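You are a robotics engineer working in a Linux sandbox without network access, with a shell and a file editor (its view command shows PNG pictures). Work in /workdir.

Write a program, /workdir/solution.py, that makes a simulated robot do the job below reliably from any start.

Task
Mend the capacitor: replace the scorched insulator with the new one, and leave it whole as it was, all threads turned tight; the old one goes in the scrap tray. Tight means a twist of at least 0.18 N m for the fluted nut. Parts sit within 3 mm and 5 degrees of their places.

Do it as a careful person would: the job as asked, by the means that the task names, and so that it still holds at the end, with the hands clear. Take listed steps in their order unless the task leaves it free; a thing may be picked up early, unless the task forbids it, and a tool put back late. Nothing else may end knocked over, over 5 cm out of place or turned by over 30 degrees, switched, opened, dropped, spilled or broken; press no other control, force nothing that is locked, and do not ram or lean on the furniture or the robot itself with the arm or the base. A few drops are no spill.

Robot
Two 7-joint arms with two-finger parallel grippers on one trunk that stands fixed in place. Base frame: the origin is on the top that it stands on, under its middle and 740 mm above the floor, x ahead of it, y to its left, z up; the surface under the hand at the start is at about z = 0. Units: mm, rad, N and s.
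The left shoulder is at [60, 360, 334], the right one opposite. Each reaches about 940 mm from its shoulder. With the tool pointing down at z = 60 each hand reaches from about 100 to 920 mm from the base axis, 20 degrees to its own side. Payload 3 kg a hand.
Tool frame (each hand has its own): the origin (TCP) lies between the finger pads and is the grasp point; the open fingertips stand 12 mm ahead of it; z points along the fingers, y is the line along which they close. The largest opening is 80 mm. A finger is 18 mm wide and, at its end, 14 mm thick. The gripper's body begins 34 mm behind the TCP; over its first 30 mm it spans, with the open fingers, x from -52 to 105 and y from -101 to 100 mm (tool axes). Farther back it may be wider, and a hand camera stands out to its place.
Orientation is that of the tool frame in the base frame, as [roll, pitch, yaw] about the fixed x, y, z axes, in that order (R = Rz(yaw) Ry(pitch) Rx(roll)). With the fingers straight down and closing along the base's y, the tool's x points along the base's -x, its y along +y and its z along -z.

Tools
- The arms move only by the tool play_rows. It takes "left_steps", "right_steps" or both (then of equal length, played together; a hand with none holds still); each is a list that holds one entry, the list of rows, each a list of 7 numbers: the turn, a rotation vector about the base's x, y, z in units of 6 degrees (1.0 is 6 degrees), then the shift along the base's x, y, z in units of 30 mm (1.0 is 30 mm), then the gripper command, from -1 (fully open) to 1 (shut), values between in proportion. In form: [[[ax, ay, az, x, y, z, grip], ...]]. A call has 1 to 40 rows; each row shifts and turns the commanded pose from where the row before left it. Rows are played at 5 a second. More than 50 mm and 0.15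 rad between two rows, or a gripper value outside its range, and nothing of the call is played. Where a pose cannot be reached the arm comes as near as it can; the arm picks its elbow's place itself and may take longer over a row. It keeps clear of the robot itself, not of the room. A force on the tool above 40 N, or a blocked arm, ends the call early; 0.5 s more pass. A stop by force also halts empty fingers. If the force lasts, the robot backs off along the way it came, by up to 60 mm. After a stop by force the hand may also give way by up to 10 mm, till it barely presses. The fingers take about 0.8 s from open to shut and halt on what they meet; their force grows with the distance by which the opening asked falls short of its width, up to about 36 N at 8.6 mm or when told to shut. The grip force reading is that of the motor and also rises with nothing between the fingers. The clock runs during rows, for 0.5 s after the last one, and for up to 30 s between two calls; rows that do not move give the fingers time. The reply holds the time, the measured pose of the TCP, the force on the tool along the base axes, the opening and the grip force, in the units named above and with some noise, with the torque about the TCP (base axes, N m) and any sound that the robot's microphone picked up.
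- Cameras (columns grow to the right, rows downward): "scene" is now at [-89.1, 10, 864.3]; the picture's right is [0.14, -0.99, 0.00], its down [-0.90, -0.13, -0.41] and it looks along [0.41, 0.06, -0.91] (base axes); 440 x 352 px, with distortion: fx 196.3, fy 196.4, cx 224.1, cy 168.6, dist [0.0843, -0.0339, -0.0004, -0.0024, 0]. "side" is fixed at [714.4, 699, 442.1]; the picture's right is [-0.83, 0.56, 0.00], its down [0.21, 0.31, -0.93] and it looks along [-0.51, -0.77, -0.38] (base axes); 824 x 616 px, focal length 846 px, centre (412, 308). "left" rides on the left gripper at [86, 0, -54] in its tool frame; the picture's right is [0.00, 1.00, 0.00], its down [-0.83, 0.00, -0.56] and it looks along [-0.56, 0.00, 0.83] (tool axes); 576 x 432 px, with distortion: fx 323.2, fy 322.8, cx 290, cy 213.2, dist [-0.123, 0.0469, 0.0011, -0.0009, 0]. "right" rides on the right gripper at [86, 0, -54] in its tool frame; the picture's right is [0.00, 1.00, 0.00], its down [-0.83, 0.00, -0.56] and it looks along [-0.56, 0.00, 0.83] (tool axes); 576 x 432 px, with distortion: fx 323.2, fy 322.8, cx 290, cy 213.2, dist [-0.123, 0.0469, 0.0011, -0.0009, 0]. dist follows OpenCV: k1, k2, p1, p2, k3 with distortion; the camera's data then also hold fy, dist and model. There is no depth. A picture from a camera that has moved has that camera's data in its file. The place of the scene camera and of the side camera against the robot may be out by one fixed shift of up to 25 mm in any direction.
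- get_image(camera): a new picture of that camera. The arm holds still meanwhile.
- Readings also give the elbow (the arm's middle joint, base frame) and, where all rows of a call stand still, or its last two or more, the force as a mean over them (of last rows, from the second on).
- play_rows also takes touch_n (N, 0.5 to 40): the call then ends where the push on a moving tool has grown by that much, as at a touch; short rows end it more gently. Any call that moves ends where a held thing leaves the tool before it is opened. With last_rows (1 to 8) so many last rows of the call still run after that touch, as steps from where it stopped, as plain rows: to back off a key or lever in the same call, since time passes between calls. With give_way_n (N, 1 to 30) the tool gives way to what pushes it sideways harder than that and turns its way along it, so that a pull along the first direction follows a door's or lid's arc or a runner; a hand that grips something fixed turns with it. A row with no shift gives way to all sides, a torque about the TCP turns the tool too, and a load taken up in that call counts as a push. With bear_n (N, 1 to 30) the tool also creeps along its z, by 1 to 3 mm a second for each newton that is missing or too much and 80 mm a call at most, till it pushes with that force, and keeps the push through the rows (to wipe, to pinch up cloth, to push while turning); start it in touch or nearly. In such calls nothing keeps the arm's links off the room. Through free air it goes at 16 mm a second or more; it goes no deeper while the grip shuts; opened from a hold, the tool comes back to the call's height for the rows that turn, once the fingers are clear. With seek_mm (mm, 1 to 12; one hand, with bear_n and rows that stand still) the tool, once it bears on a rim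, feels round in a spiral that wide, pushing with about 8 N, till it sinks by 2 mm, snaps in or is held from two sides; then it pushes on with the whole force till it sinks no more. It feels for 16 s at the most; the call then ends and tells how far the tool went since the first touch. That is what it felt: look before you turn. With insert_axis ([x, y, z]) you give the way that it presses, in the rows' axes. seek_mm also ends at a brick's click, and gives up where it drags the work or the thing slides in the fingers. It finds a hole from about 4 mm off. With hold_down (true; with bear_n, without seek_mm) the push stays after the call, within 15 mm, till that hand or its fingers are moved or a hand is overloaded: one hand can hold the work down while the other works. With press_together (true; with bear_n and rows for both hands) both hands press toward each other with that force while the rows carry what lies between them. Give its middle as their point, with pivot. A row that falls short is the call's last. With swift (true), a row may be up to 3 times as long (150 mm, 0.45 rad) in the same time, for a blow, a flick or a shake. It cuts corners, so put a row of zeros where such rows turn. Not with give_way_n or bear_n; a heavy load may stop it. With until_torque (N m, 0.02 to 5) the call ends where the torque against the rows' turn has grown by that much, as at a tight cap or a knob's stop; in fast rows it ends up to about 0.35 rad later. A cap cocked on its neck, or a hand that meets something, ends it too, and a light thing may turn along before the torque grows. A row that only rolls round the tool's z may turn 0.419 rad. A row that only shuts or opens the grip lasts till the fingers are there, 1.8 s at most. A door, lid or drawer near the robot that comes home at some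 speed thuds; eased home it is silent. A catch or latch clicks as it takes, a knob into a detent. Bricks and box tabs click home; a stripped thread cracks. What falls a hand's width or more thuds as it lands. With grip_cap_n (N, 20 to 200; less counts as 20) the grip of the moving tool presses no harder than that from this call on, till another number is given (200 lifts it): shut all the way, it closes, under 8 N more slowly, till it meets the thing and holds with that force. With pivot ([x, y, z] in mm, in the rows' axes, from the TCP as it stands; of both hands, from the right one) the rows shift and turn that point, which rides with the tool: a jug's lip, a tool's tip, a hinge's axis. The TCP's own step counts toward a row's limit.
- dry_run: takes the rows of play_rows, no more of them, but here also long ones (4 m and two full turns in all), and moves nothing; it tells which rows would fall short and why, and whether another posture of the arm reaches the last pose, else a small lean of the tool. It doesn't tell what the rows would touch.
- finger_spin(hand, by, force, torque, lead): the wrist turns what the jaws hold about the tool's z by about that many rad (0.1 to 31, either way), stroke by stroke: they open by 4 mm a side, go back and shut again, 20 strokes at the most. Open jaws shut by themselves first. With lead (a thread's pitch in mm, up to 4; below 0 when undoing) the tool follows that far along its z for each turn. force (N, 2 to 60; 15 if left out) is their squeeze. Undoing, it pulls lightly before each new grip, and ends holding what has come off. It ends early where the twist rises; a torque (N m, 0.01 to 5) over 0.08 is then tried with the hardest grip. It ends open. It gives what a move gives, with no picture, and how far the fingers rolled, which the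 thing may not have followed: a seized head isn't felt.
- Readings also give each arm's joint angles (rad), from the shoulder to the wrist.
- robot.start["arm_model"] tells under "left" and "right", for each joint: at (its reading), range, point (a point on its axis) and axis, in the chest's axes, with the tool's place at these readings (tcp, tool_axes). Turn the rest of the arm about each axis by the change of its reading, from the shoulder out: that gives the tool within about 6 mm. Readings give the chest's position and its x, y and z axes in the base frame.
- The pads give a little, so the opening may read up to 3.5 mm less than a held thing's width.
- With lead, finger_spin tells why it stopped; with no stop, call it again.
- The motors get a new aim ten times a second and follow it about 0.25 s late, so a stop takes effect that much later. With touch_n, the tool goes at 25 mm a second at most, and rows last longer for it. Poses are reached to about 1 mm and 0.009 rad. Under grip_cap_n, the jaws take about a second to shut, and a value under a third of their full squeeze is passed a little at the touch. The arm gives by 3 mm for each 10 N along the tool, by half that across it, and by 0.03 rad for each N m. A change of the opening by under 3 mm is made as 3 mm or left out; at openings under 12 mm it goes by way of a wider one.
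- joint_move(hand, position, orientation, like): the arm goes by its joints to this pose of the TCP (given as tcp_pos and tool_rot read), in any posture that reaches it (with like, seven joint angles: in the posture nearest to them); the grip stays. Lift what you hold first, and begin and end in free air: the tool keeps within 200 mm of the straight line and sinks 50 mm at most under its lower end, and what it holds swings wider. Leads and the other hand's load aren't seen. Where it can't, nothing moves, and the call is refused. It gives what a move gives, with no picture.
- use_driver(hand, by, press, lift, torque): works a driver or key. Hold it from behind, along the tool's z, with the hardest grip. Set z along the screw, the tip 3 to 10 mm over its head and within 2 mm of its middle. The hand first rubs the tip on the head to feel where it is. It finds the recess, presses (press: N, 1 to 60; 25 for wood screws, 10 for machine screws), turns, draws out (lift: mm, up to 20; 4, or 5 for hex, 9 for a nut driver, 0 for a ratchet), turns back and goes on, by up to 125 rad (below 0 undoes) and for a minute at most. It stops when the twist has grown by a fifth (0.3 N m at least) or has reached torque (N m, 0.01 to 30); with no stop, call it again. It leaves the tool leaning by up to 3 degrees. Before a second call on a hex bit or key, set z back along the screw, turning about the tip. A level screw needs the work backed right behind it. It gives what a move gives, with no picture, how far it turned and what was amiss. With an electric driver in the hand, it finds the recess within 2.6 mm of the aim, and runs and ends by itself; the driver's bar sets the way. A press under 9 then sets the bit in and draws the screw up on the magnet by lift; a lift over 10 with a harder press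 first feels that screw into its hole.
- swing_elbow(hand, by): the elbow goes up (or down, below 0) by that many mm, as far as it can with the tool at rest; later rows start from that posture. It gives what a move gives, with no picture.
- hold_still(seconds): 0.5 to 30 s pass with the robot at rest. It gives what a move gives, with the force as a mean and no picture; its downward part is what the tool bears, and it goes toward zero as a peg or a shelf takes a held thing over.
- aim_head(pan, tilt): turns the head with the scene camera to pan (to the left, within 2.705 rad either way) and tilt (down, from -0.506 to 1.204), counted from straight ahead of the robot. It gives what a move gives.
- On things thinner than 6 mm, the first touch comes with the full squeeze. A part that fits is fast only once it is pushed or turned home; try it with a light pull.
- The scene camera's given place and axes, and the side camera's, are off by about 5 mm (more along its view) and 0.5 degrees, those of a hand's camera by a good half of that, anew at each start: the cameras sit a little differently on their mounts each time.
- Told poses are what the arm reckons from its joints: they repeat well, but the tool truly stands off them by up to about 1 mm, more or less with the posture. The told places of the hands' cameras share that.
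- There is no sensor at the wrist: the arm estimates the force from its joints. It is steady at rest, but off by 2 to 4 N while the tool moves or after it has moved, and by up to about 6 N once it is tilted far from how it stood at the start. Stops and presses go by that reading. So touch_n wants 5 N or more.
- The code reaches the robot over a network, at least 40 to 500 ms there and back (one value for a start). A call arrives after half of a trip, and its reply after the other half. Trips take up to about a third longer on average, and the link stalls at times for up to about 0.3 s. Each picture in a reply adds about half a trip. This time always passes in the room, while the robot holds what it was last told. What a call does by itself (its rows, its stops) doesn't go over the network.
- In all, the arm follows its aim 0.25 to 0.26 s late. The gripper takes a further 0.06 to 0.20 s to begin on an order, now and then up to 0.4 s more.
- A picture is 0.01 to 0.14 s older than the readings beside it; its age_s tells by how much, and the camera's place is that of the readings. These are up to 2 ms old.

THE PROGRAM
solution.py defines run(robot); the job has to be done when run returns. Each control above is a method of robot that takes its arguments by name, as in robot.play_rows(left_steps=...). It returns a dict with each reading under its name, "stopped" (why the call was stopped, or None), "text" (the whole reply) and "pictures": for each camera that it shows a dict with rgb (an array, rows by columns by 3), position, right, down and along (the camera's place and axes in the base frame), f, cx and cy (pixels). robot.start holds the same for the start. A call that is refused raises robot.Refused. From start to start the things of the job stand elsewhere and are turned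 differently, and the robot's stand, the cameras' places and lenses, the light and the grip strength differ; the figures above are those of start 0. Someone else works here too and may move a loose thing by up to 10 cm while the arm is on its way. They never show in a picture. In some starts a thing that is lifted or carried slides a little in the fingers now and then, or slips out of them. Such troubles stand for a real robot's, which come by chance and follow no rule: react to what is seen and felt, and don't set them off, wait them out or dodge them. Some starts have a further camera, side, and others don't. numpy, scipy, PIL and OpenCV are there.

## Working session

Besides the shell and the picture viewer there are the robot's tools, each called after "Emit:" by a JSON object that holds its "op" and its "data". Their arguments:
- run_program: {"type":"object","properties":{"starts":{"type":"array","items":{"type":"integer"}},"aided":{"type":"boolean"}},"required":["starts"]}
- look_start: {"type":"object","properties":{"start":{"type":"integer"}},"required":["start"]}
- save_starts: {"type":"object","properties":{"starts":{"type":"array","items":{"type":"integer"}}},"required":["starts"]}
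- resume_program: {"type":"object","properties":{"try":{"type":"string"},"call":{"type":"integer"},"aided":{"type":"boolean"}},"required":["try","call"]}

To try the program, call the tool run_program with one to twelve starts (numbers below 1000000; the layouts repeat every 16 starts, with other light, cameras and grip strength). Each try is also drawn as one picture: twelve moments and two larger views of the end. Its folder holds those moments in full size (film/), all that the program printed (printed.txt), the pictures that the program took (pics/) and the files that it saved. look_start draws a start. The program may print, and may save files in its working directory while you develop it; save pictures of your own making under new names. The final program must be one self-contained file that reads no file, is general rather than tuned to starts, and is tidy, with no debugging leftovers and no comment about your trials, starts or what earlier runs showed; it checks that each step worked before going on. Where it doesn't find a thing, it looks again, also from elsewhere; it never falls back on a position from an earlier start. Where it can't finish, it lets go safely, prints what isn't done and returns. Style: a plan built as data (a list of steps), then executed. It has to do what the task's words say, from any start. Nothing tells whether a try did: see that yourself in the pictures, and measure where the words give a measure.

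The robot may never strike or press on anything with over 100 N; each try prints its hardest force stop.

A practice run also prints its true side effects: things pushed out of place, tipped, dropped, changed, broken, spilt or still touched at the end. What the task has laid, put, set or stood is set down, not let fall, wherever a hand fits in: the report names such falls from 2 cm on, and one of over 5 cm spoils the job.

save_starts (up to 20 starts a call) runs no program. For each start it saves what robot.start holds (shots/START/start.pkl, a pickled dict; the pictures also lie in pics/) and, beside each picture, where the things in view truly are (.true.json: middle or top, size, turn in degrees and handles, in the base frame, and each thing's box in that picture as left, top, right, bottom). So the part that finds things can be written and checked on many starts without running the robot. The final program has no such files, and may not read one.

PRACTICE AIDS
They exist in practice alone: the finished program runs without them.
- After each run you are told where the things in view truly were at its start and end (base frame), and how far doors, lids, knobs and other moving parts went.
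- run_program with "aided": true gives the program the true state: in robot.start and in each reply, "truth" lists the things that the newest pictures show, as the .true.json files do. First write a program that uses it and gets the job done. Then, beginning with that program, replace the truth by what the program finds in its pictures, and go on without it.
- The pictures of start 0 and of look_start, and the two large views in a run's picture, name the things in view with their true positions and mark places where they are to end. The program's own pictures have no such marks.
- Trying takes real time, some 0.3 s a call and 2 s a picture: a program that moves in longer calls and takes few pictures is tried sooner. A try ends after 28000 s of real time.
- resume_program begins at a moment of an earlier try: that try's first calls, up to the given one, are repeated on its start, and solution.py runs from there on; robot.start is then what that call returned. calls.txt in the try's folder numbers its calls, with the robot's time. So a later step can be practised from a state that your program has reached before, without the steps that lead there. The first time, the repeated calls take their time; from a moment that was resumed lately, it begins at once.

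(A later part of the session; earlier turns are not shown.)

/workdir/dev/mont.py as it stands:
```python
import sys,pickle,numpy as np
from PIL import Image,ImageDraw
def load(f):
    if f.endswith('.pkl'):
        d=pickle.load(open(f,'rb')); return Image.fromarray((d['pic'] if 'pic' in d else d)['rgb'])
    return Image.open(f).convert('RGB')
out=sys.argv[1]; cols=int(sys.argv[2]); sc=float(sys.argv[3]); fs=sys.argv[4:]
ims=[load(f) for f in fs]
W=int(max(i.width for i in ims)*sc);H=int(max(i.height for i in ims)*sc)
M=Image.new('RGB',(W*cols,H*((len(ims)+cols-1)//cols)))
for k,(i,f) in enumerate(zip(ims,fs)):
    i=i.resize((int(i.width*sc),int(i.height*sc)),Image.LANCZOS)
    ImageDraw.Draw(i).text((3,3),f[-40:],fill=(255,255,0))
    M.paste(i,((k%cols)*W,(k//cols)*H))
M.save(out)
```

View /workdir/dev/m522.png

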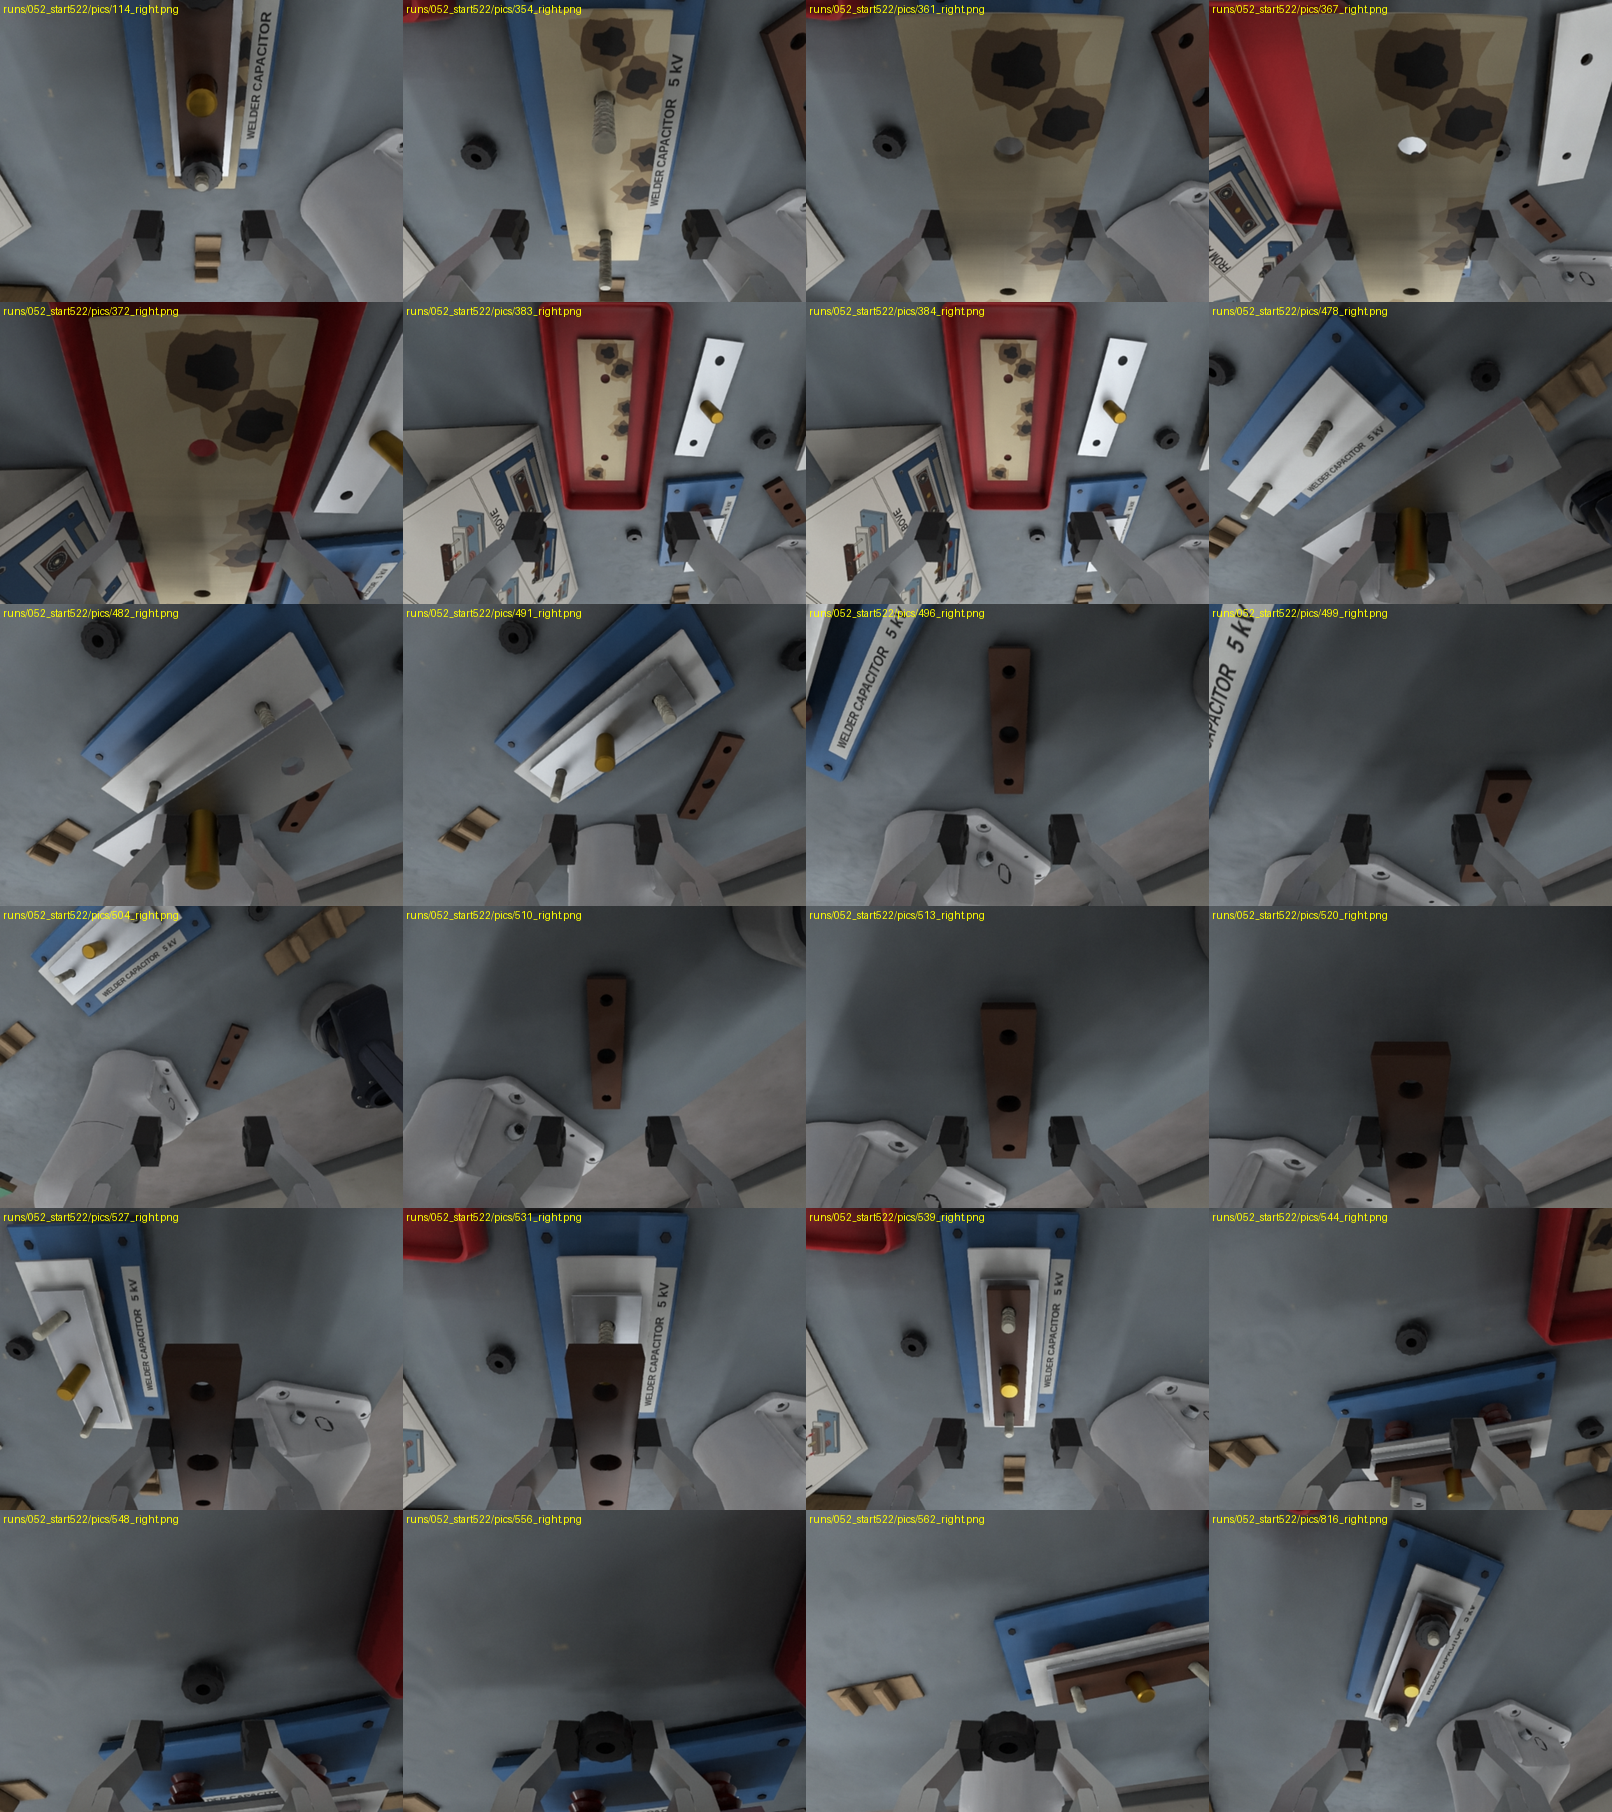

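```bash
cd /workdir && P=runs/052_start522/pics && python3 dev/mont.py dev/m522b.png 4 0.65 $P/{425,428,435,448,452,456,461,465,471}_right.png; ls runs/052_start523/pics | grep png | tr '\n' ' '; echo; sed -n 1,140p runs/052_start523/calls.txt | awk '{printf "%s:%s:%s ", $1,$2,$4}'; echo; cat dev/t46.py
```

```text
000_left.png 000_right.png 000_scene.png 000_side.png 010_right.png 014_right.png 019_right.png 023_right.png 028_right.png 033_right.png 037_right.png 042_right.png 046_right.png 051_right.png 056_right.png 060_right.png 065_right.png 070_right.png 075_right.png 081_right.png 085_right.png 100_right.png 106_right.png 110_right.png 119_right.png 132_right.png 145_right.png 157_right.png 174_right.png 182_right.png 188_right.png 201_right.png 204_right.png 211_right.png 224_right.png 236_right.png 249_right.png 265_right.png 272_right.png 278_right.png 291_right.png 294_right.png 301_right.png 306_right.png 320_right.png 324_right.png 331_right.png 336_right.png 350_right.png 353_right.png 361_right.png 367_right.png 371_right.png 382_right.png 383_right.png 389_right.png 392_right.png 399_right.png 405_right.png 410_right.png 420_right.png 425_right.png 428_right.png 437_right.png 443_right.png 447_right.png 458_right.png 464_right.png 467_right.png 473_right.png 476_right.png 484_right.png 495_right.png 500_right.png 505_right.png 511_right.png 514_right.png 521_right.png 527_right.png 540_right.png 544_right.png 550_right.png 556_right.png 560_right.png 568_right.png 574_right.png 577_right.png 584_right.png 590_right.png 594_right.png 606_right.png 609_right.png 615_right.png 628_right.png 641_right.png 652_right.png 664_right.png 669_right.png 673_right.png 682_right.png 689_right.png 692_right.png 698_right.png 704_right.png 708_right.png 719_right.png 722_right.png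 728_right.png 741_right.png 755_right.png 765_right.png 777_right.png 782_right.png 786_right.png 794_right.png 800_right.png 
1:1.9:play_rows 2:3.6:play_rows 3:11.3:play_rows 4:15.5:joint_move 5:15.8:dry_run 6:16.1:dry_run 7:18.8:play_rows 8:19.1:get_image 9:19.5:dry_run 10:19.8:dry_run 11:22.3:play_rows 12:22.5:get_image 13:23.0:dry_run 14:23.2:dry_run 15:26.6:play_rows 16:26.8:get_image 17:27.3:dry_run 18:27.5:dry_run 19:30.9:play_rows 20:31.1:get_image 21:34.6:dry_run 22:34.9:dry_run 23:37.4:play_rows 24:37.7:get_image 25:38.1:dry_run 26:38.4:dry_run 27:41.7:play_rows 28:42.0:get_image 29:42.5:dry_run 30:42.8:dry_run 31:45.5:play_rows 32:45.8:get_image 33:46.2:dry_run 34:46.5:dry_run 35:53.8:play_rows 36:54.1:get_image 37:54.6:dry_run 38:54.8:dry_run 39:58.2:play_rows 40:58.4:get_image 41:59.1:dry_run 42:59.4:dry_run 43:62.8:play_rows 44:63.0:get_image 45:63.5:dry_run 46:63.7:dry_run 47:67.1:play_rows 48:67.3:get_image 49:67.8:dry_run 50:68.1:dry_run 51:71.4:play_rows 52:71.7:get_image 53:72.1:dry_run 54:72.4:dry_run 55:75.0:play_rows 56:75.2:get_image 57:80.6:dry_run 58:80.9:dry_run 59:83.8:play_rows 60:84.1:get_image 61:84.6:dry_run 62:84.8:dry_run 63:88.2:play_rows 64:88.4:get_image 65:89.8:dry_run 66:91.2:play_rows 67:91.5:dry_run 68:95.4:play_rows 69:95.7:get_image 70:97.7:play_rows 71:100.8:play_rows 72:101.0:get_image 73:102.1:play_rows 74:103.0:play_rows 75:105.2:play_rows 76:106.7:play_rows 77:107.8:play_rows 78:111.0:play_rows 79:112.2:play_rows 80:113.3:play_rows 81:113.7:dry_run 82:113.9:dry_run 83:115.5:play_rows 84:117.2:play_rows 85:117.5:get_image 86:119.1:dry_run 87:120.3:play_rows 88:120.5:dry_run 89:122.3:play_rows 90:122.5:get_image 91:124.0:play_rows 92:127.2:play_rows 93:127.5:get_image 94:128.6:play_rows 95:129.7:play_rows 96:130.6:play_rows 97:132.7:play_rows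 98:134.2:play_rows 99:134.5:dry_run 100:134.7:dry_run 101:135.0:get_image 102:137.1:play_rows 103:138.0:play_rows 104:139.3:play_rows 105:142.7:play_rows 106:144.2:play_rows 107:147.7:play_rows 108:148.6:play_rows 109:149.8:play_rows 110:153.2:play_rows 111:154.9:play_rows 112:155.2:get_image 113:158.7:play_rows 114:159.6:play_rows 115:160.8:play_rows 116:164.1:play_rows 117:165.3:play_rows 118:168.6:play_rows 119:169.6:play_rows 120:170.7:play_rows 121:174.0:play_rows 122:175.2:play_rows 123:175.4:get_image 124:178.9:play_rows 125:179.9:play_rows 126:181.2:play_rows 127:184.6:play_rows 128:185.7:play_rows 129:189.1:play_rows 130:190.4:play_rows 131:193.7:play_rows 132:194.9:play_rows 133:195.1:get_image 134:198.6:play_rows 135:199.6:play_rows 136:200.5:play_rows 137:201.7:play_rows 138:205.1:play_rows 139:206.8:play_rows 140:207.7:play_rows 
import json,glob,sys,numpy as np
exec(open('/workdir/src/a_vision.py').read())
np.set_printoptions(suppress=True,precision=2,linewidth=200)
run=sys.argv[1]
M=np.eye(4); M[:3]=np.column_stack([[0,1,0],[-.83,0,-.56],[-.56,0,.83],[86,0,-54]]); M[:3,:3]=Rotation.from_matrix(M[:3,:3]).as_matrix()
for f in sorted(glob.glob(f'/workdir/runs/{run}/pics/*_right.json'))[-int(sys.argv[2]):]:
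    p=json.load(open(f)); print(f[-14:-11],pose_from(camera_frame(p)@inverse(M)@FLIP))
```

View /workdir/dev/m522b.png

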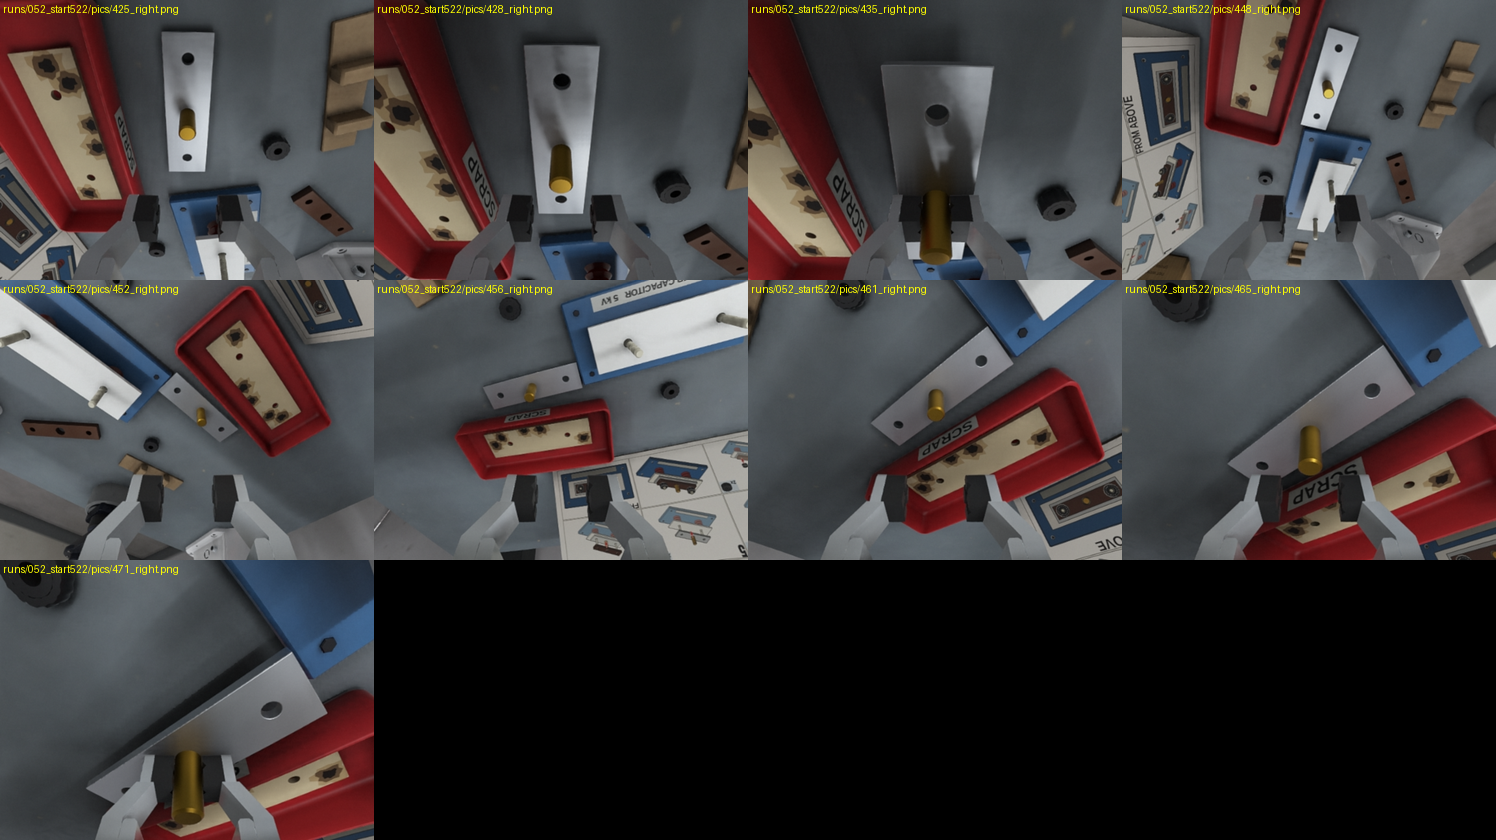

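```bash
cd /workdir && python3 dev/t46.py 052_start523 200 | sed -n 12,32p; P=runs/052_start523/pics && python3 dev/mont.py dev/m523.png 4 0.65 $P/{075,081,085,100,106,110,476,484,495,500,505,511,514,521,527,540,544,550,556,560}_right.png
```

```text
056 [ 322.31 -168.84  399.53    1.5    -0.     -0.  ]
060 [371.37 -50.44 399.59   0.1   -0.    -0.  ]
065 [309.75 123.36 399.73  -0.6   -0.01   0.  ]
070 [263.68 -42.02 230.05  -0.6   -0.01   0.  ]
075 [ 272.34 -102.06  229.4     0.9     0.      0.  ]
081 [240.04 266.42 178.62   1.83  -0.01   0.  ]
085 [233.76 265.81 122.99   1.83  -0.01   0.  ]
100 [268.26 222.08 169.09   1.83  -0.     0.  ]
106 [277.   303.03 179.41   1.81  -0.     0.  ]
110 [275.6  303.53 123.3    1.81  -0.     0.  ]
119 [275.46 302.55  85.02   1.82  -0.     0.  ]
132 [276.44 302.89  85.76  -2.05   0.    -0.  ]
145 [276.21 302.11  87.44  -2.06  -0.01   0.  ]
157 [276.28 301.3   89.28  -2.06   0.    -0.  ]
174 [276.68 302.07  89.46  -2.06   0.     0.  ]
182 [276.35 300.82 116.4   -2.06  -0.    -0.  ]
188 [237.15 101.06  58.37   1.21  -0.     0.  ]
201 [240.29 208.86 179.69   1.21   0.    -0.  ]
204 [241.41 208.55 124.89   1.21   0.    -0.  ]
211 [241.11 208.67  85.42   1.21  -0.    -0.  ]
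224 [241.86 207.8   85.79  -2.06  -0.     0.  ]
```

View /workdir/dev/m523.png

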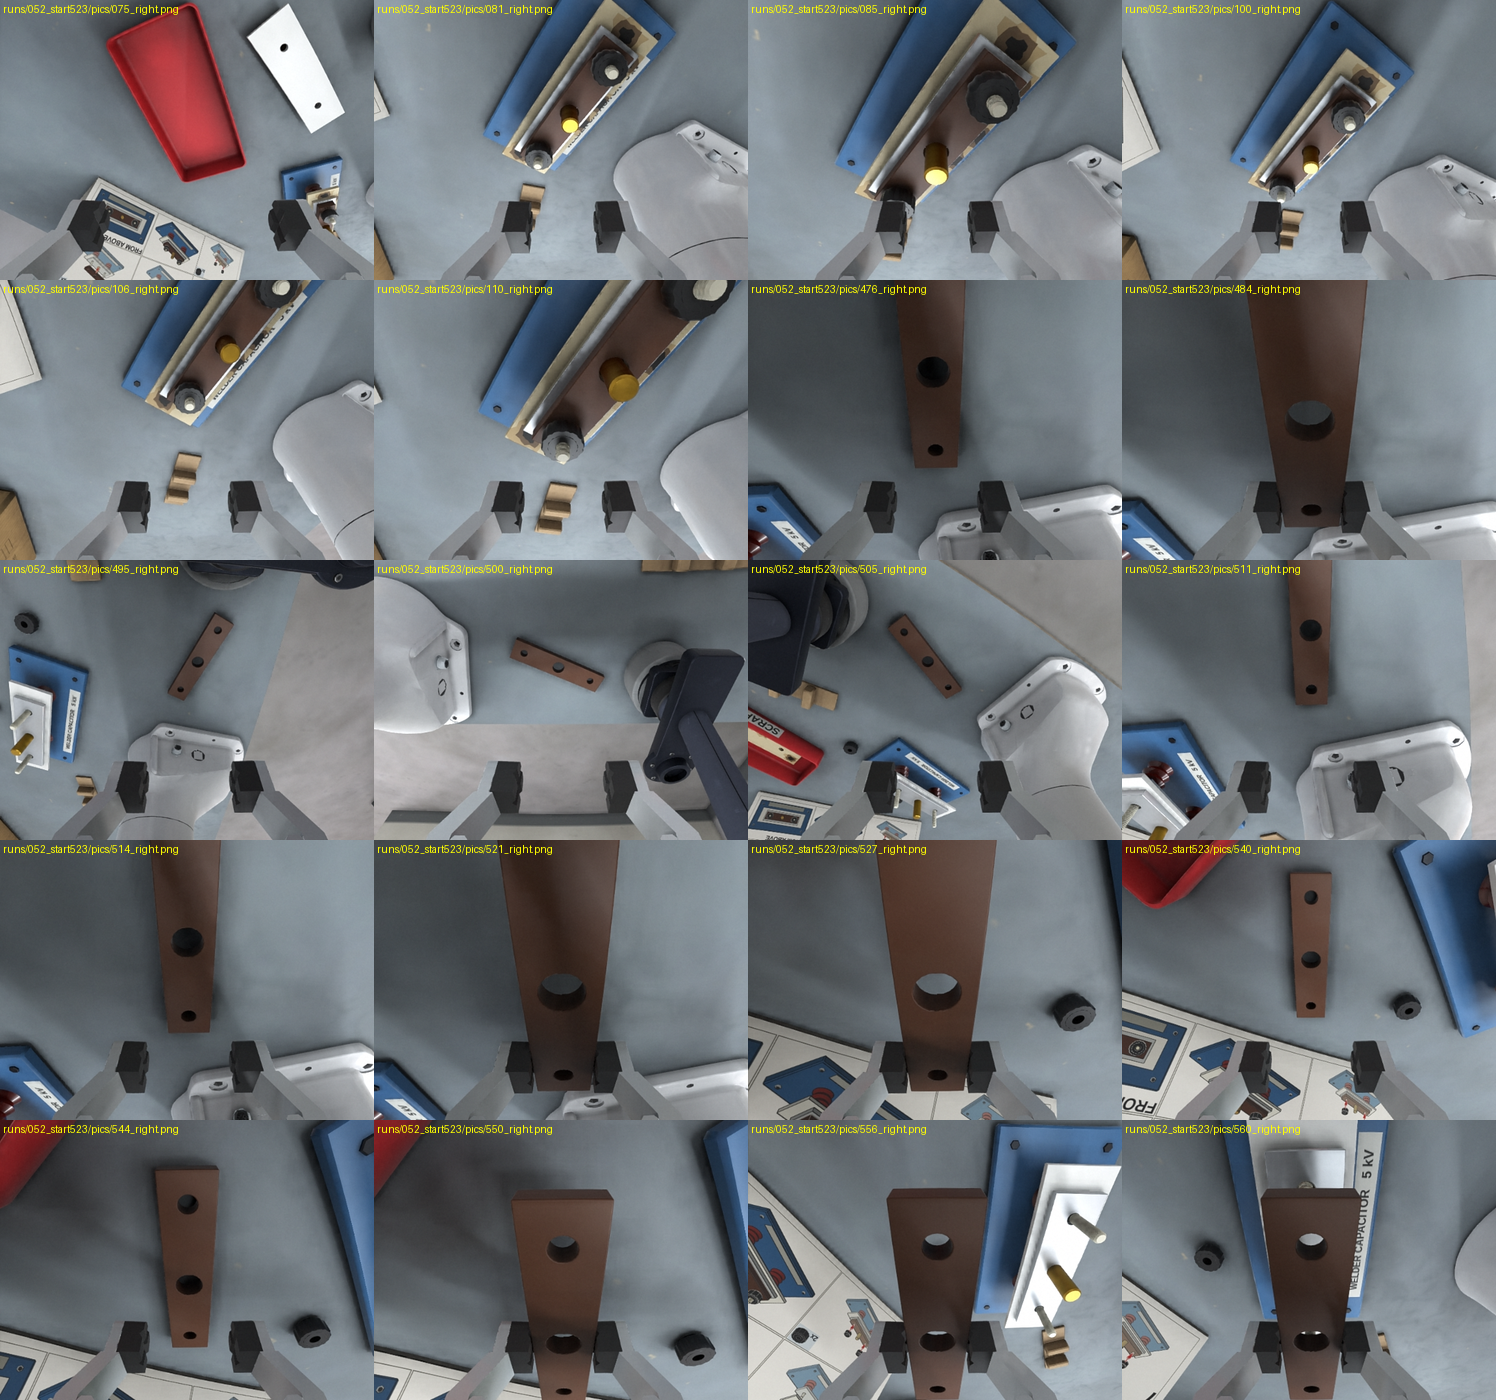

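```bash
cd /workdir && cat src/c_bench.py
```

```text
# ---------------------------------------------------------------- the bench

XS, YS = np.arange(-40.0, 800, 4), np.arange(-560.0, 640, 4)
CELLS = lattice(XS, YS).reshape(len(XS), len(YS), 2)
OUTLOOKS = ((400, 60, -0.6), (480, -40, 0.1), (330, -60, 1.5), (250, 220, 1.9))   # spot on the table, hand's yaw
UNKNOWN_HEIGHT = 30   # how high anything may stand that the program doesn't know of
TOO_AWKWARD = 200.0   # the cost from which a place is a last resort
BEYOND_DOUBT = 0.68   # the support from which no other reading of the pictures needs to be weighed
TINTS_IN_TRAY = ((-1.4, 0.7, 0.7), (-2, 0, 0))   # under which a pale and a dark part stand out in the red tray


def cell_values(values, points):
    i, j = (np.clip(np.rint((points[..., k] - t[0]) / 4).astype(int), 0, len(t) - 1) for k, t in enumerate((XS, YS)))
    return values[i, j]


def seen_from(pose, xy):
    """Points of the table in the frame of the pose."""
    return (xy[..., :2] - pose[:2]) @ frame(pose * TURN)[:2, :2]


def gap_to(thing, xy):
    """How far these points of the table lie outside the thing's footprint; below 0 inside it."""
    return (np.abs(seen_from(thing.pose, xy)) - np.array([thing.kind.length, thing.kind.width]) / 2).max(-1)


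def relief(pose, kind, solids, margin):
    """A map of how high the solids of a thing at this pose stand, each widened by the margin."""
    heights = np.full(CELLS.shape[:2], -np.inf)
    near = np.abs(CELLS - pose[:2]).max(-1) < 0.6 * kind.length + 2 * margin + 30
    local = seen_from(pose, CELLS[near])
    tops = np.max([solid.heights(local, margin) for solid in bodies(solids)], 0)
    heights[near] = pose[2] + tops + local @ frame(pose)[2, :2]
    return heights


def wound_ways(pose, step):
    """The pose, turned about its own z by all whole steps that the wrist could follow."""
    turns = step * np.arange(-math.ceil(8 / step), math.ceil(8 / step) + 1)
    return compose(pose + (wrap(pose[3]) - pose[3]) * TURN, pose_at(yaw=turns))


class Bench:
    """What is where, how to see it, and how to get about among it. The right arm does all the work."""

    def __init__(self, robot):
        self.robot = robot
        self.arm, self.idle_arm = Arm(robot, "right"), Arm(robot, "left")
        self.arm.pillars = pillars_about(self.idle_arm)
        self.leaflet = Thing("leaflet", LEAFLET)
        self.capacitor = Thing("capacitor", CHASSIS)
        self.tray = Thing("scrap tray", TRAY)
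        self.things = {thing.name: thing for thing in (
            self.leaflet, self.capacitor, self.tray,
            Thing("new insulator", NEW_INSULATOR, seat=(0, 48)),
            Thing("scorched insulator", OLD_INSULATOR, seat=(0, 48), mounted=True),
            Thing("terminal plate", TERMINAL_PLATE, seat=(0, 53), mounted=True),
            Thing("clamp bridge", BRIDGE, seat=(0, 59), mounted=True),
            Thing("first nut", NUT, seat=(STUDS[0], 69), mounted=True),
            Thing("second nut", NUT, seat=(STUDS[1], 69), mounted=True))}
        self.bare = None   # a map of the bare table
        self.work_yaw = 0.0   # the hand's yaw for the work at the capacitor
        self.twist = 0.0   # turns the hand a little for each new go, so that it sees things from elsewhere
        self.setbacks = 0   # in this step
        self.dead_ends = []   # places that the hand has failed to get to in this step

    # what is where

    def mounted(self):
        return [thing for thing in self.things.values() if thing.mounted]

    def standing(self):
        """The things that are known to lie about by themselves."""
        return [thing for thing in self.things.values()
                if thing.pose is not None and not thing.mounted and thing is not self.arm.load]

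    def seat_of(self, part, chassis=None):
        return compose(self.capacitor.pose if chassis is None else chassis, pose_at(part.seat[0], 0, part.seat[1]))

    def pose_of(self, thing):
        return self.seat_of(thing) + pose_at(z=thing.lift, pitch=thing.tilt) if thing.mounted else thing.pose

    def shape(self, thing):
        solids = list(thing.kind.solids)
        for part in self.mounted() if thing is self.capacitor else ():
            z = part.seat[1] + part.lift
            solids += [replace(solid, x=solid.x + part.seat[0], bottom=solid.bottom + z, top=solid.top + z)
                       for solid in bodies(part.kind.solids)]
        return solids

    def levels(self, thing, xy, reach):
        """The heights at which the thing could lie within reach of xy."""
        levels = [REST_HEIGHT, 0.0] if thing.kind is NEW_INSULATOR else [0.0]
        rim = [(self.tray, TRAY.height)] if thing.kind is NEW_INSULATOR else []
        for other, level in [(self.tray, TRAY_FLOOR), (self.capacitor, BASE_TOP), *rim]:
            if thing.seat and thing.pose is not None and other.pose is not None and gap_to(other, xy) < reach:
                levels.append(level)
        return levels

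    def resting_pose(self, thing):
        """The thing's pose at the height of what it lies on, if that is known, or of a plate's lower long edge."""
        pose = self.pose_of(thing)
        if thing.seat and thing.kind.grip.play:
            pose = (pose - abs(math.sin(pose[5])) * thing.kind.width / 2 * UP) * [1, 1, 1, 1, 1, 0]
        level = min(self.levels(thing, pose, 0), key=lambda z: abs(z - pose[2]))
        near_enough = 2.5 if thing.fell else 6 + 2 * self.arm.doubt
        return at_height(pose, level) if abs(level - pose[2]) < near_enough else pose

    def heights(self, margin, without=()):
        """A map of how high the things stand, each widened by the margin."""
        heights = np.full(CELLS.shape[:2], -np.inf)
        for thing in self.standing():
            if all(thing.name != other.name for other in without):
                heights = np.maximum(heights, relief(thing.pose, thing.kind, self.shape(thing), margin))
        return heights

    def doubtful(self, points, low=10.0):
        """Which of the points lie low over a spot that is neither bare table nor taken by a known thing."""
        return cell_values(~self.bare & np.isinf(self.heights(4)), points) & (points[..., 2] < low)

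    def floor(self, places, points, margin, without=(), ground=-6.0):
        """For each place the height under which these points of the hand, or the forearm, would meet something."""
        wrists = self.arm.flanges(places) - 90 * np.hypot(places[..., 4], places[..., 5])[..., None] * UP
        points = np.concatenate([spread_out(places, points), spread_out(wrists, FOREARM)], -2)
        heights = np.maximum(self.heights(margin, without), ground)
        return places[..., 2] + (cell_values(heights, points) - points[..., 2]).max(-1)

    def safe_level(self, places):
        """For each place the height at which the hand and its load pass well over everything."""
        return self.floor(places, self.arm.underside(), 15, ground=UNKNOWN_HEIGHT) + 15

    def tried_in_vain(self, places):
        """A cost for each place that is like one that the hand has failed to get to."""
        return TOO_AWKWARD * sum(mismatch(places * (1 - UP), place * (1 - UP)) < 35 for place in self.dead_ends)

    def awkwardness(self, places, points, without=(), rise=100.0):
        """A cost for how near the hand comes to the robot and to things at these places; infinite where it can't go."""
        clearance = self.arm.clearance(places, rise)
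        costs = np.where(clearance > 3, 1.5 * np.maximum(25 - clearance, 0), np.inf) + self.tried_in_vain(places)
        for margin, cost in ((3, np.inf), (8, 60), (16, 20)):
            able = np.flatnonzero(np.isfinite(costs))
            costs[able[self.floor(places[able], points, margin, without) > places[able, 2] + 1.5]] += cost
        return costs

    # getting about

    def route(self, goal, *then):
        """A path over everything to above the goal that the arm can follow, and on to the places then; or None."""
        arm, ways = self.arm, self.arm.ways_to(goal)
        levels, apart = self.safe_level(ways), distance(ways[:, :, None], ways[:, None])
        ways[..., 2] = np.maximum(ways[..., 2], (levels[:, None] - np.maximum(apart - 100, 0)).max(-1))
        end = at_height(goal, max(goal[2], levels[0, -1]))
        ways = np.array([[(arm.goal + way[0]) / 2, *way, end] for way in ways])
        costs = ways[..., 2].mean(1) + 2 * np.arange(len(ways)) + np.maximum(8 - arm.clearance(ways), 0).sum(1)
        for way in ways[[*costs.argsort()[:3], -1]]:
            waypoints = [way[0], *way[1:-2:2], *way[-2:], *then]
            if arm.rows_in_reach(waypoints) == len(waypoints):
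                return way[1:]
        return None

    def rise(self, z):
        """Go straight up to z, feeling the way out from among things."""
        arm = self.arm
        clear = min(z, self.floor(arm.goal, arm.underside(), 3, ground=17) + 3)
        if clear > arm.goal[2] + 1 and arm.feel(clear, force=12) and arm.feel(clear, pace=2, force=12):
            raise Setback("the hand was held back on its way up")
        if z > arm.goal[2] + 1:
            arm.follow(at_height(arm.goal, z), pace=20)

    def come_clear(self):
        self.rise(self.safe_level(self.arm.goal))

    @contextmanager
    def trying(self, place):
        """Note the place as a dead end, if the way there ends in a setback other than a slip."""
        load = self.arm.load
        try:
            yield
        except Setback:
            if self.arm.load is load:
                self.dead_ends.append(place)
            raise

    def travel(self, goal):
        """Go over everything to the goal, or as near above it as things allow."""
        arm, path = self.arm, self.route(goal)
        if path is None:
            raise Setback("the hand has no way past the rest of the robot")
        self.rise(path[0, 2])
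        with self.trying(goal):
            arm.follow(*path)
        if arm.goal[2] > self.floor(arm.goal, arm.underside(), 30, ground=0) + 35:
            arm.straighten()

    def choose(self, places, costs, purpose):
        """The cheapest of the places that the arm can get to."""
        costs = costs + 4 * np.abs(places[:, 3] - self.arm.goal[3])
        for _ in range(6):
            if not np.isfinite(costs).any():
                break
            best = places[costs.argmin()]
            if self.route(best + 30 * UP, best) is not None:
                return best
            costs[mismatch(places, best) < 22] = np.inf
        raise Setback(f"the hand has no way to {purpose}")

    # seeing

    def look_at(self, spot, z, yaw, ahead=25.0, aside=0.0):
        """Take a picture with the spot about that far ahead of the hand and to either side of it."""
        arm = self.arm
        x, y, yaws = lattice(ahead + np.arange(-30, 121, 15), np.arange(-165, 166, 15),
                             wrap(yaw) + np.arange(-40, 41) * math.pi / 16).T
        places = compose(pose_at(*spot[:2], z, yaws), pose_at(-x, -y))
        costs = (np.abs(x - ahead) + 1.5 * np.abs(np.abs(y) - aside) + 70 * np.abs(wrap(yaws - yaw))
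                 + 0.05 * distance(places, arm.goal) + np.where(arm.clearance(places) > 12, 0, np.inf))
        places, costs = places[costs.argsort()[:4000]], np.sort(costs)[:4000]
        costs += 3 * np.maximum(self.safe_level(places) - z, 0) + self.tried_in_vain(places)
        self.travel(self.choose(places, costs, "look from"))
        return arm.look()

    def hidden_by(self, view, things):
        """The view with these things in the way."""
        return view.screened_by([(inverse(view.hand) @ frame(self.pose_of(thing)), bodies(self.shape(thing)))
                                 for thing in things])

    def seen_past(self, view, thing):
        """The view with all that may hide the thing: fingers, load, leaflet and capacitor."""
        if self.arm.load:
            view = view.screened_by([(frame(self.arm.hold), bodies(self.arm.load.kind.solids))])
        return self.hidden_by(view, [other for other in (self.leaflet, self.capacitor)
                                     if other is not thing and other in self.standing()])

    def believable(self, thing, pose):
        """Whether the thing would lie on something at this pose, and not where something else is."""
        for other in [self.leaflet] if thing.fell else [self.leaflet, self.capacitor]:
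            if other is not thing and other.pose is not None and gap_to(other, pose) < 8 and thing is not self.leaflet:
                return False
        twins = [self.pose_of(other) for other in self.standing() + self.mounted()
                 if other.name != thing.name and thing.seat and other.seat and other.seat[1] == thing.seat[1]]
        borne = np.abs(np.subtract(self.levels(thing, pose, 0), pose[2])).min() < 6 + 2 * self.arm.doubt
        return (borne or thing.fell) and all(np.linalg.norm(pose[:3] - twin[:3]) > 12 for twin in twins)

    def lying_poses(self, thing, views, middle, reach):
        """Poses within reach of middle at which the views suggest the thing, lying level on whatever is there."""
        def allowed(pose):
            return pose[2] in self.levels(thing, pose, 10) and self.believable(thing, pose)

        return [pose for level in self.levels(thing, middle, reach)
                for pose in likely_poses(views, thing.kind, at_height(middle, level), reach, allowed)]

    def candidates(self, thing, views, reach):
        """Fits (support, pose) of the thing in the views: where it was, else round about there."""
        last, kind, solids, spread = thing.pose, thing.kind, self.shape(thing), leeway(thing.kind, self.arm.doubt)
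        starts = []
        if last is not None and not thing.lost:
            support, pose = fit(views, solids, on_table, last, spread)
            if support > BEYOND_DOUBT:
                yield support, pose
            starts = [last + pose_at(*shift) for shift in kind.grain * lattice((-1, 0, 1), (-1, 0, 1))]
        middle = last * LEVEL if last is not None and reach < 300 else pose_at(350, 50, 0, -math.pi / 2)
        yield from best_fits(views, solids, on_table, starts + self.lying_poses(thing, views, middle, reach), spread)

    def recognise(self, thing, views, reach=130.0):
        """Look for the thing in the views, within reach of where it was last. Returns whether it was found."""
        kind, last, views = thing.kind, thing.pose, [self.seen_past(view, thing) for view in views]
        for support, pose in self.candidates(thing, views, reach):
            as_known = last is not None and not thing.lost and distance(pose, last) < 15
            if (support > kind.sure * (0.6 if len(views) == len(OUTLOOKS) else 1.0)
                    and self.believable(thing, pose) and (as_known or has_hue(views, kind, pose))):
                if last is not None and kind.period:
                    pose = compose(pose, kind.period * round((last[3] - pose[3]) / kind.period) * TURN)
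                thing.pose, thing.lost = pose, False
                if thing is self.capacitor and self.arm.doubt < 2:
                    self.pinpoint_studs(views)
                return True
        return False

    def pinpoint_studs(self, views):
        """Refine the capacitor's pose from its chassis alone, as the parts have some play on the studs."""
        views = [self.hidden_by(view, self.mounted()) for view in views]
        support, pose = fit(views, CHASSIS.solids, on_table, self.capacitor.pose, pose_at(1, 1, 0.5, 0.01), (3, 2, 2))
        if support > 0.45:
            self.capacitor.pose = pose

    def survey(self, *things):
        """Look over the whole table, each time from a little elsewhere, for the things and for bare table."""
        outlooks = sorted(OUTLOOKS, key=lambda outlook: outlook[2], reverse=bool(self.arm.goal[3] > 0.8))
        views = [self.look_at((x, y), 400, yaw + self.twist, ahead=110) for x, y, yaw in outlooks]
        missing = [thing.name for thing in things if not self.recognise(thing, views, reach=420)]
        if missing:
            raise Setback("not found: " + ", ".join(missing))
        beside = [spread_out(thing.pose, thing.kind.border[:, :2] + 30 * thing.kind.border[:, 2:4])
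                  for thing in self.standing() if thing is not self.leaflet]
        borne = np.vstack([spread_out(thing.pose, footprint(thing.kind, 40)[:, :2]) for thing in self.standing()]
                          + [self.idle_arm.shoulder[:2] + 60, self.arm.shoulder[:2] - 60])
        amid = ((CELLS > borne.min(0)) & (CELLS < borne.max(0))).all(-1)
        self.bare = amid & bare_table([self.seen_past(view, None) for view in views], XS, YS, np.vstack(beside))

    def hunt(self, thing):
        """Look for a thing that isn't where it was: from higher up, from other sides, then all over."""
        aside, yaw = 120.0 if self.arm.load else 0.0, self.arm.goal[3] + self.twist
        for turn in (0.0, 2.1, -2.1):
            if self.recognise(thing, [self.look_at(thing.pose, 260, yaw + turn, ahead=50, aside=aside)], reach=200):
                return
        thing.lost |= bool(thing.seat)
        self.survey(thing)

    def slanted_fits(self, part, views):
        """Fits of a part that is right side up, but may lie at any height and slant round about where it was last."""
        kind, middle = attitudes(part.kind)[0], part.pose * LEVEL
        slants = pose_at(0, 0, 0, 0, *lattice((-0.15, 0, 0.15), (-0.3, 0, 0.3)).T) if kind.period else np.zeros((1, 6))
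        searches, seeds = [(kind, 0), (kind, 14), (kind, 28)], []
        if gap_to(self.tray, middle) < 100:
            searches += [(replace(kind, tint=tint), TRAY_FLOOR + 2) for tint in TINTS_IN_TRAY]
        if gap_to(self.capacitor, middle) < 100:
            searches += [(kind, 50), (kind, 70), (kind, 90)]
            seeds = [self.seat_of(part) + slant + lift * UP for lift in (0, 6, 12, 18) for slant in slants
                     if not slant[5]]
        for looks, level in searches:
            seeds += likely_poses(views, looks, at_height(middle, level), 170, partial(self.believable, part))
        spread = leeway(kind, 1.0) + 4 * UP + slants[-1] / 3
        fits = best_fits(views, kind.solids, on_table, seeds, spread)
        starts = [pose * LEVEL + slant + rise * UP for _, pose in fits[:3] for slant in slants for rise in (0, 6)]
        fits += best_fits(views, kind.solids, on_table, starts, spread)
        if kind.period and all(support < BEYOND_DOUBT for support, _ in fits):
            for _, starts in groupby(seeds, key=lambda seed: tuple(seed[:3])):
                support, pose = nudged_fit(views, kind.solids, list(starts), spread)
                if support > BEYOND_DOUBT:
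                    fits.append((support, pose))
        return fits

    def find_fallen(self, part, views):
        """Look for a part that has fallen, whichever way up. Returns whether it was found."""
        (upright, *tumbled), views = attitudes(part.kind), [self.seen_past(view, part) for view in views]
        fits = [(*found, upright) for found in self.slanted_fits(part, views)]
        for kind in tumbled:
            starts = self.lying_poses(replace(part, kind=kind), views, part.pose * LEVEL, 170)
            starts += [start + math.pi * TURN for start in starts if kind.period > math.pi]
            fits += [(*found, kind) for found in best_fits(views, kind.solids, on_table, starts, leeway(kind, 1.0))]
        # An upturned nut has all the edges of an upright one, and the rim of its collar besides.
        collars = [found for found in fits if found[2] is UPTURNED_NUT and found[0] > BEYOND_DOUBT]
        fits.sort(key=lambda found: distance(found[1], part.pose) / 1000 - found[0])
        for support, pose, kind in collars + fits:
            heights = spread_out(pose, footprint(kind))[:, 2]
            if (support > kind.sure and heights.min() > -5 and self.believable(part, pose)
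                    and has_hue(views, kind, pose)):
                part.kind, part.pose, part.lost = kind, pose if np.ptp(heights) > 4 else pose * LEVEL, False
                return True
        return False

    def track_down(self, part):
        """Find a part that has fallen: back on the studs, or anywhere else."""
        dropped_at, yaw = part.pose, self.arm.goal[3] + self.twist
        for widely in (False, True):
            if widely:
                self.survey(part)
            views = [self.look_at(part.pose, 220, yaw + turn, ahead=45) for turn in (0.0, 2.1, -2.1)]
            if gap_to(self.capacitor, part.pose) < 100:
                self.recognise(self.capacitor, views)
            if self.find_fallen(part, views):
                return self.note_if_mounted(part)
            part.pose, part.lost = dropped_at, True
        raise Setback(f"the {part.name} has fallen and is not to be seen")

    def note_if_mounted(self, part):
        """Note whether a part that has fallen is on the studs, and how. A nut may even be in its thread."""
        seat, is_nut = self.seat_of(part), part.kind is NUT
        turn = wrap(part.pose[3] - seat[3], math.pi) * (not is_nut)
        lift, pitch = part.pose[2] - seat[2], part.pose[4] * math.cos(part.pose[3] - seat[3])
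        if distance(part.pose, seat) < 3.5 and abs(turn) < 0.06 and -4 < lift < STUD_TOP - seat[2] - 2:
            part.mounted, part.lift, part.tilt = True, max(lift, 0.0), pitch
            part.fell = not is_nut or lift > THREAD_LENGTH - 2

    def miss(self, part):
        """Note that a part is not on its seat after all."""
        part.pose, part.mounted, part.lost, part.fell = self.seat_of(part), False, True, True
        raise Setback(f"the {part.name} is not to be seen on its seat")

    def sight(self, thing, view):
        """Update the thing's pose from the view. Returns whether it was about where it was thought to be."""
        before = thing.pose
        if not self.recognise(thing, [view]):
            self.hunt(thing)
            return False
        return mismatch(at_height(thing.pose, before[2]), before) < 22

    def calibrate(self, thing):
        """Find how the hand's camera truly sits, from pictures of one thing from all sides."""
        arm, views, poses, first_yaw = self.arm, [], [], self.arm.goal[3] + self.twist
        for z, turn in ((260, 0.0), (180, 1.5), (150, 3.0), (180, -1.5), (140, 0.0)):
            view = self.look_at(thing.pose, z, first_yaw + turn, ahead=35)
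            if self.sight(thing, view):
                views.append(self.seen_past(view, thing))
                poses.append(thing.pose)
            elif poses and distance(thing.pose, poses[-1]) > 25:
                views, poses = [], []
        if len(views) < 4:
            raise Setback(f"too few good pictures of the {thing.name} to calibrate the camera")
        equations = [np.hstack([-np.eye(3)[:, :2], view.hand[:3, :3]]) for view in views] + [0.05 * np.eye(5)[2:]]
        sides = [-pose[:3] for pose in poses] + [np.zeros(3)]
        x, y, *shift = np.linalg.lstsq(np.vstack(equations), np.concatenate(sides), rcond=None)[0]
        support, found = fit(views, self.shape(thing),
                             lambda p, view: inverse(view.hand @ frame(p[6:]) @ arm.mount) @ frame(p[:6]),
                             np.append(pose_at(x, y, 0, poses[-1][3]), pose_at(*shift)),
                             np.append(pose_at(3, 3, 0, 0.03), pose_at(3, 3, 3, 0.006, 0.006, 0.006)), (6, 4, 3, 2, 2))
        if support < 0.65:
            raise Setback("the pictures for the camera's calibration do not agree")
        arm.mount, arm.doubt, thing.pose = frame(found[6:]) @ arm.mount, 1.0, found[:6]

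    def check_hold(self, view):
        """Measure how the load sits in the fingers. Returns whether the picture shows that clearly."""
        arm, kind = self.arm, self.arm.load.kind
        spread = pose_at(3, 0.7, 2, 0.02, 0.04, 0.01) if kind.period else pose_at(0.1, 0.7, 3, 0, 0.01)
        support, hold = fit([view], kind.solids, in_hand, arm.hold, spread)
        if support < 0.7:
            xs, zs = ticks(-18, 18, 3) if kind.grip.play else (-3, 0, 3), ticks(-15, 9, 3)
            slides = lattice(xs, zs, (-0.2, -0.1, -0.05, 0, 0.05, 0.1, 0.2) if kind.period else [0])
            starts = [arm.hold + pose_at(x, 0, z, 0, pitch) for x, z, pitch in slides]
            support, hold = max((support, hold), best_fits([view], kind.solids, in_hand, starts, spread)[0],
                                key=lambda found: found[0])
        if support > kind.sure:
            arm.hold = hold
        return support > kind.sure

    def in_place(self, part, view):
        """Whether the view shows the part on its seat."""
        seat = self.seat_of(part)
        view = self.hidden_by(view, [other for other in self.mounted() if other.seat[1] > part.seat[1]])
        support, pose = fit([view], part.kind.solids, on_table, seat, pose_at(1, 1, 0, 0.01))
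        return support > 0.4 and mismatch(pose, seat) < 3.2
```

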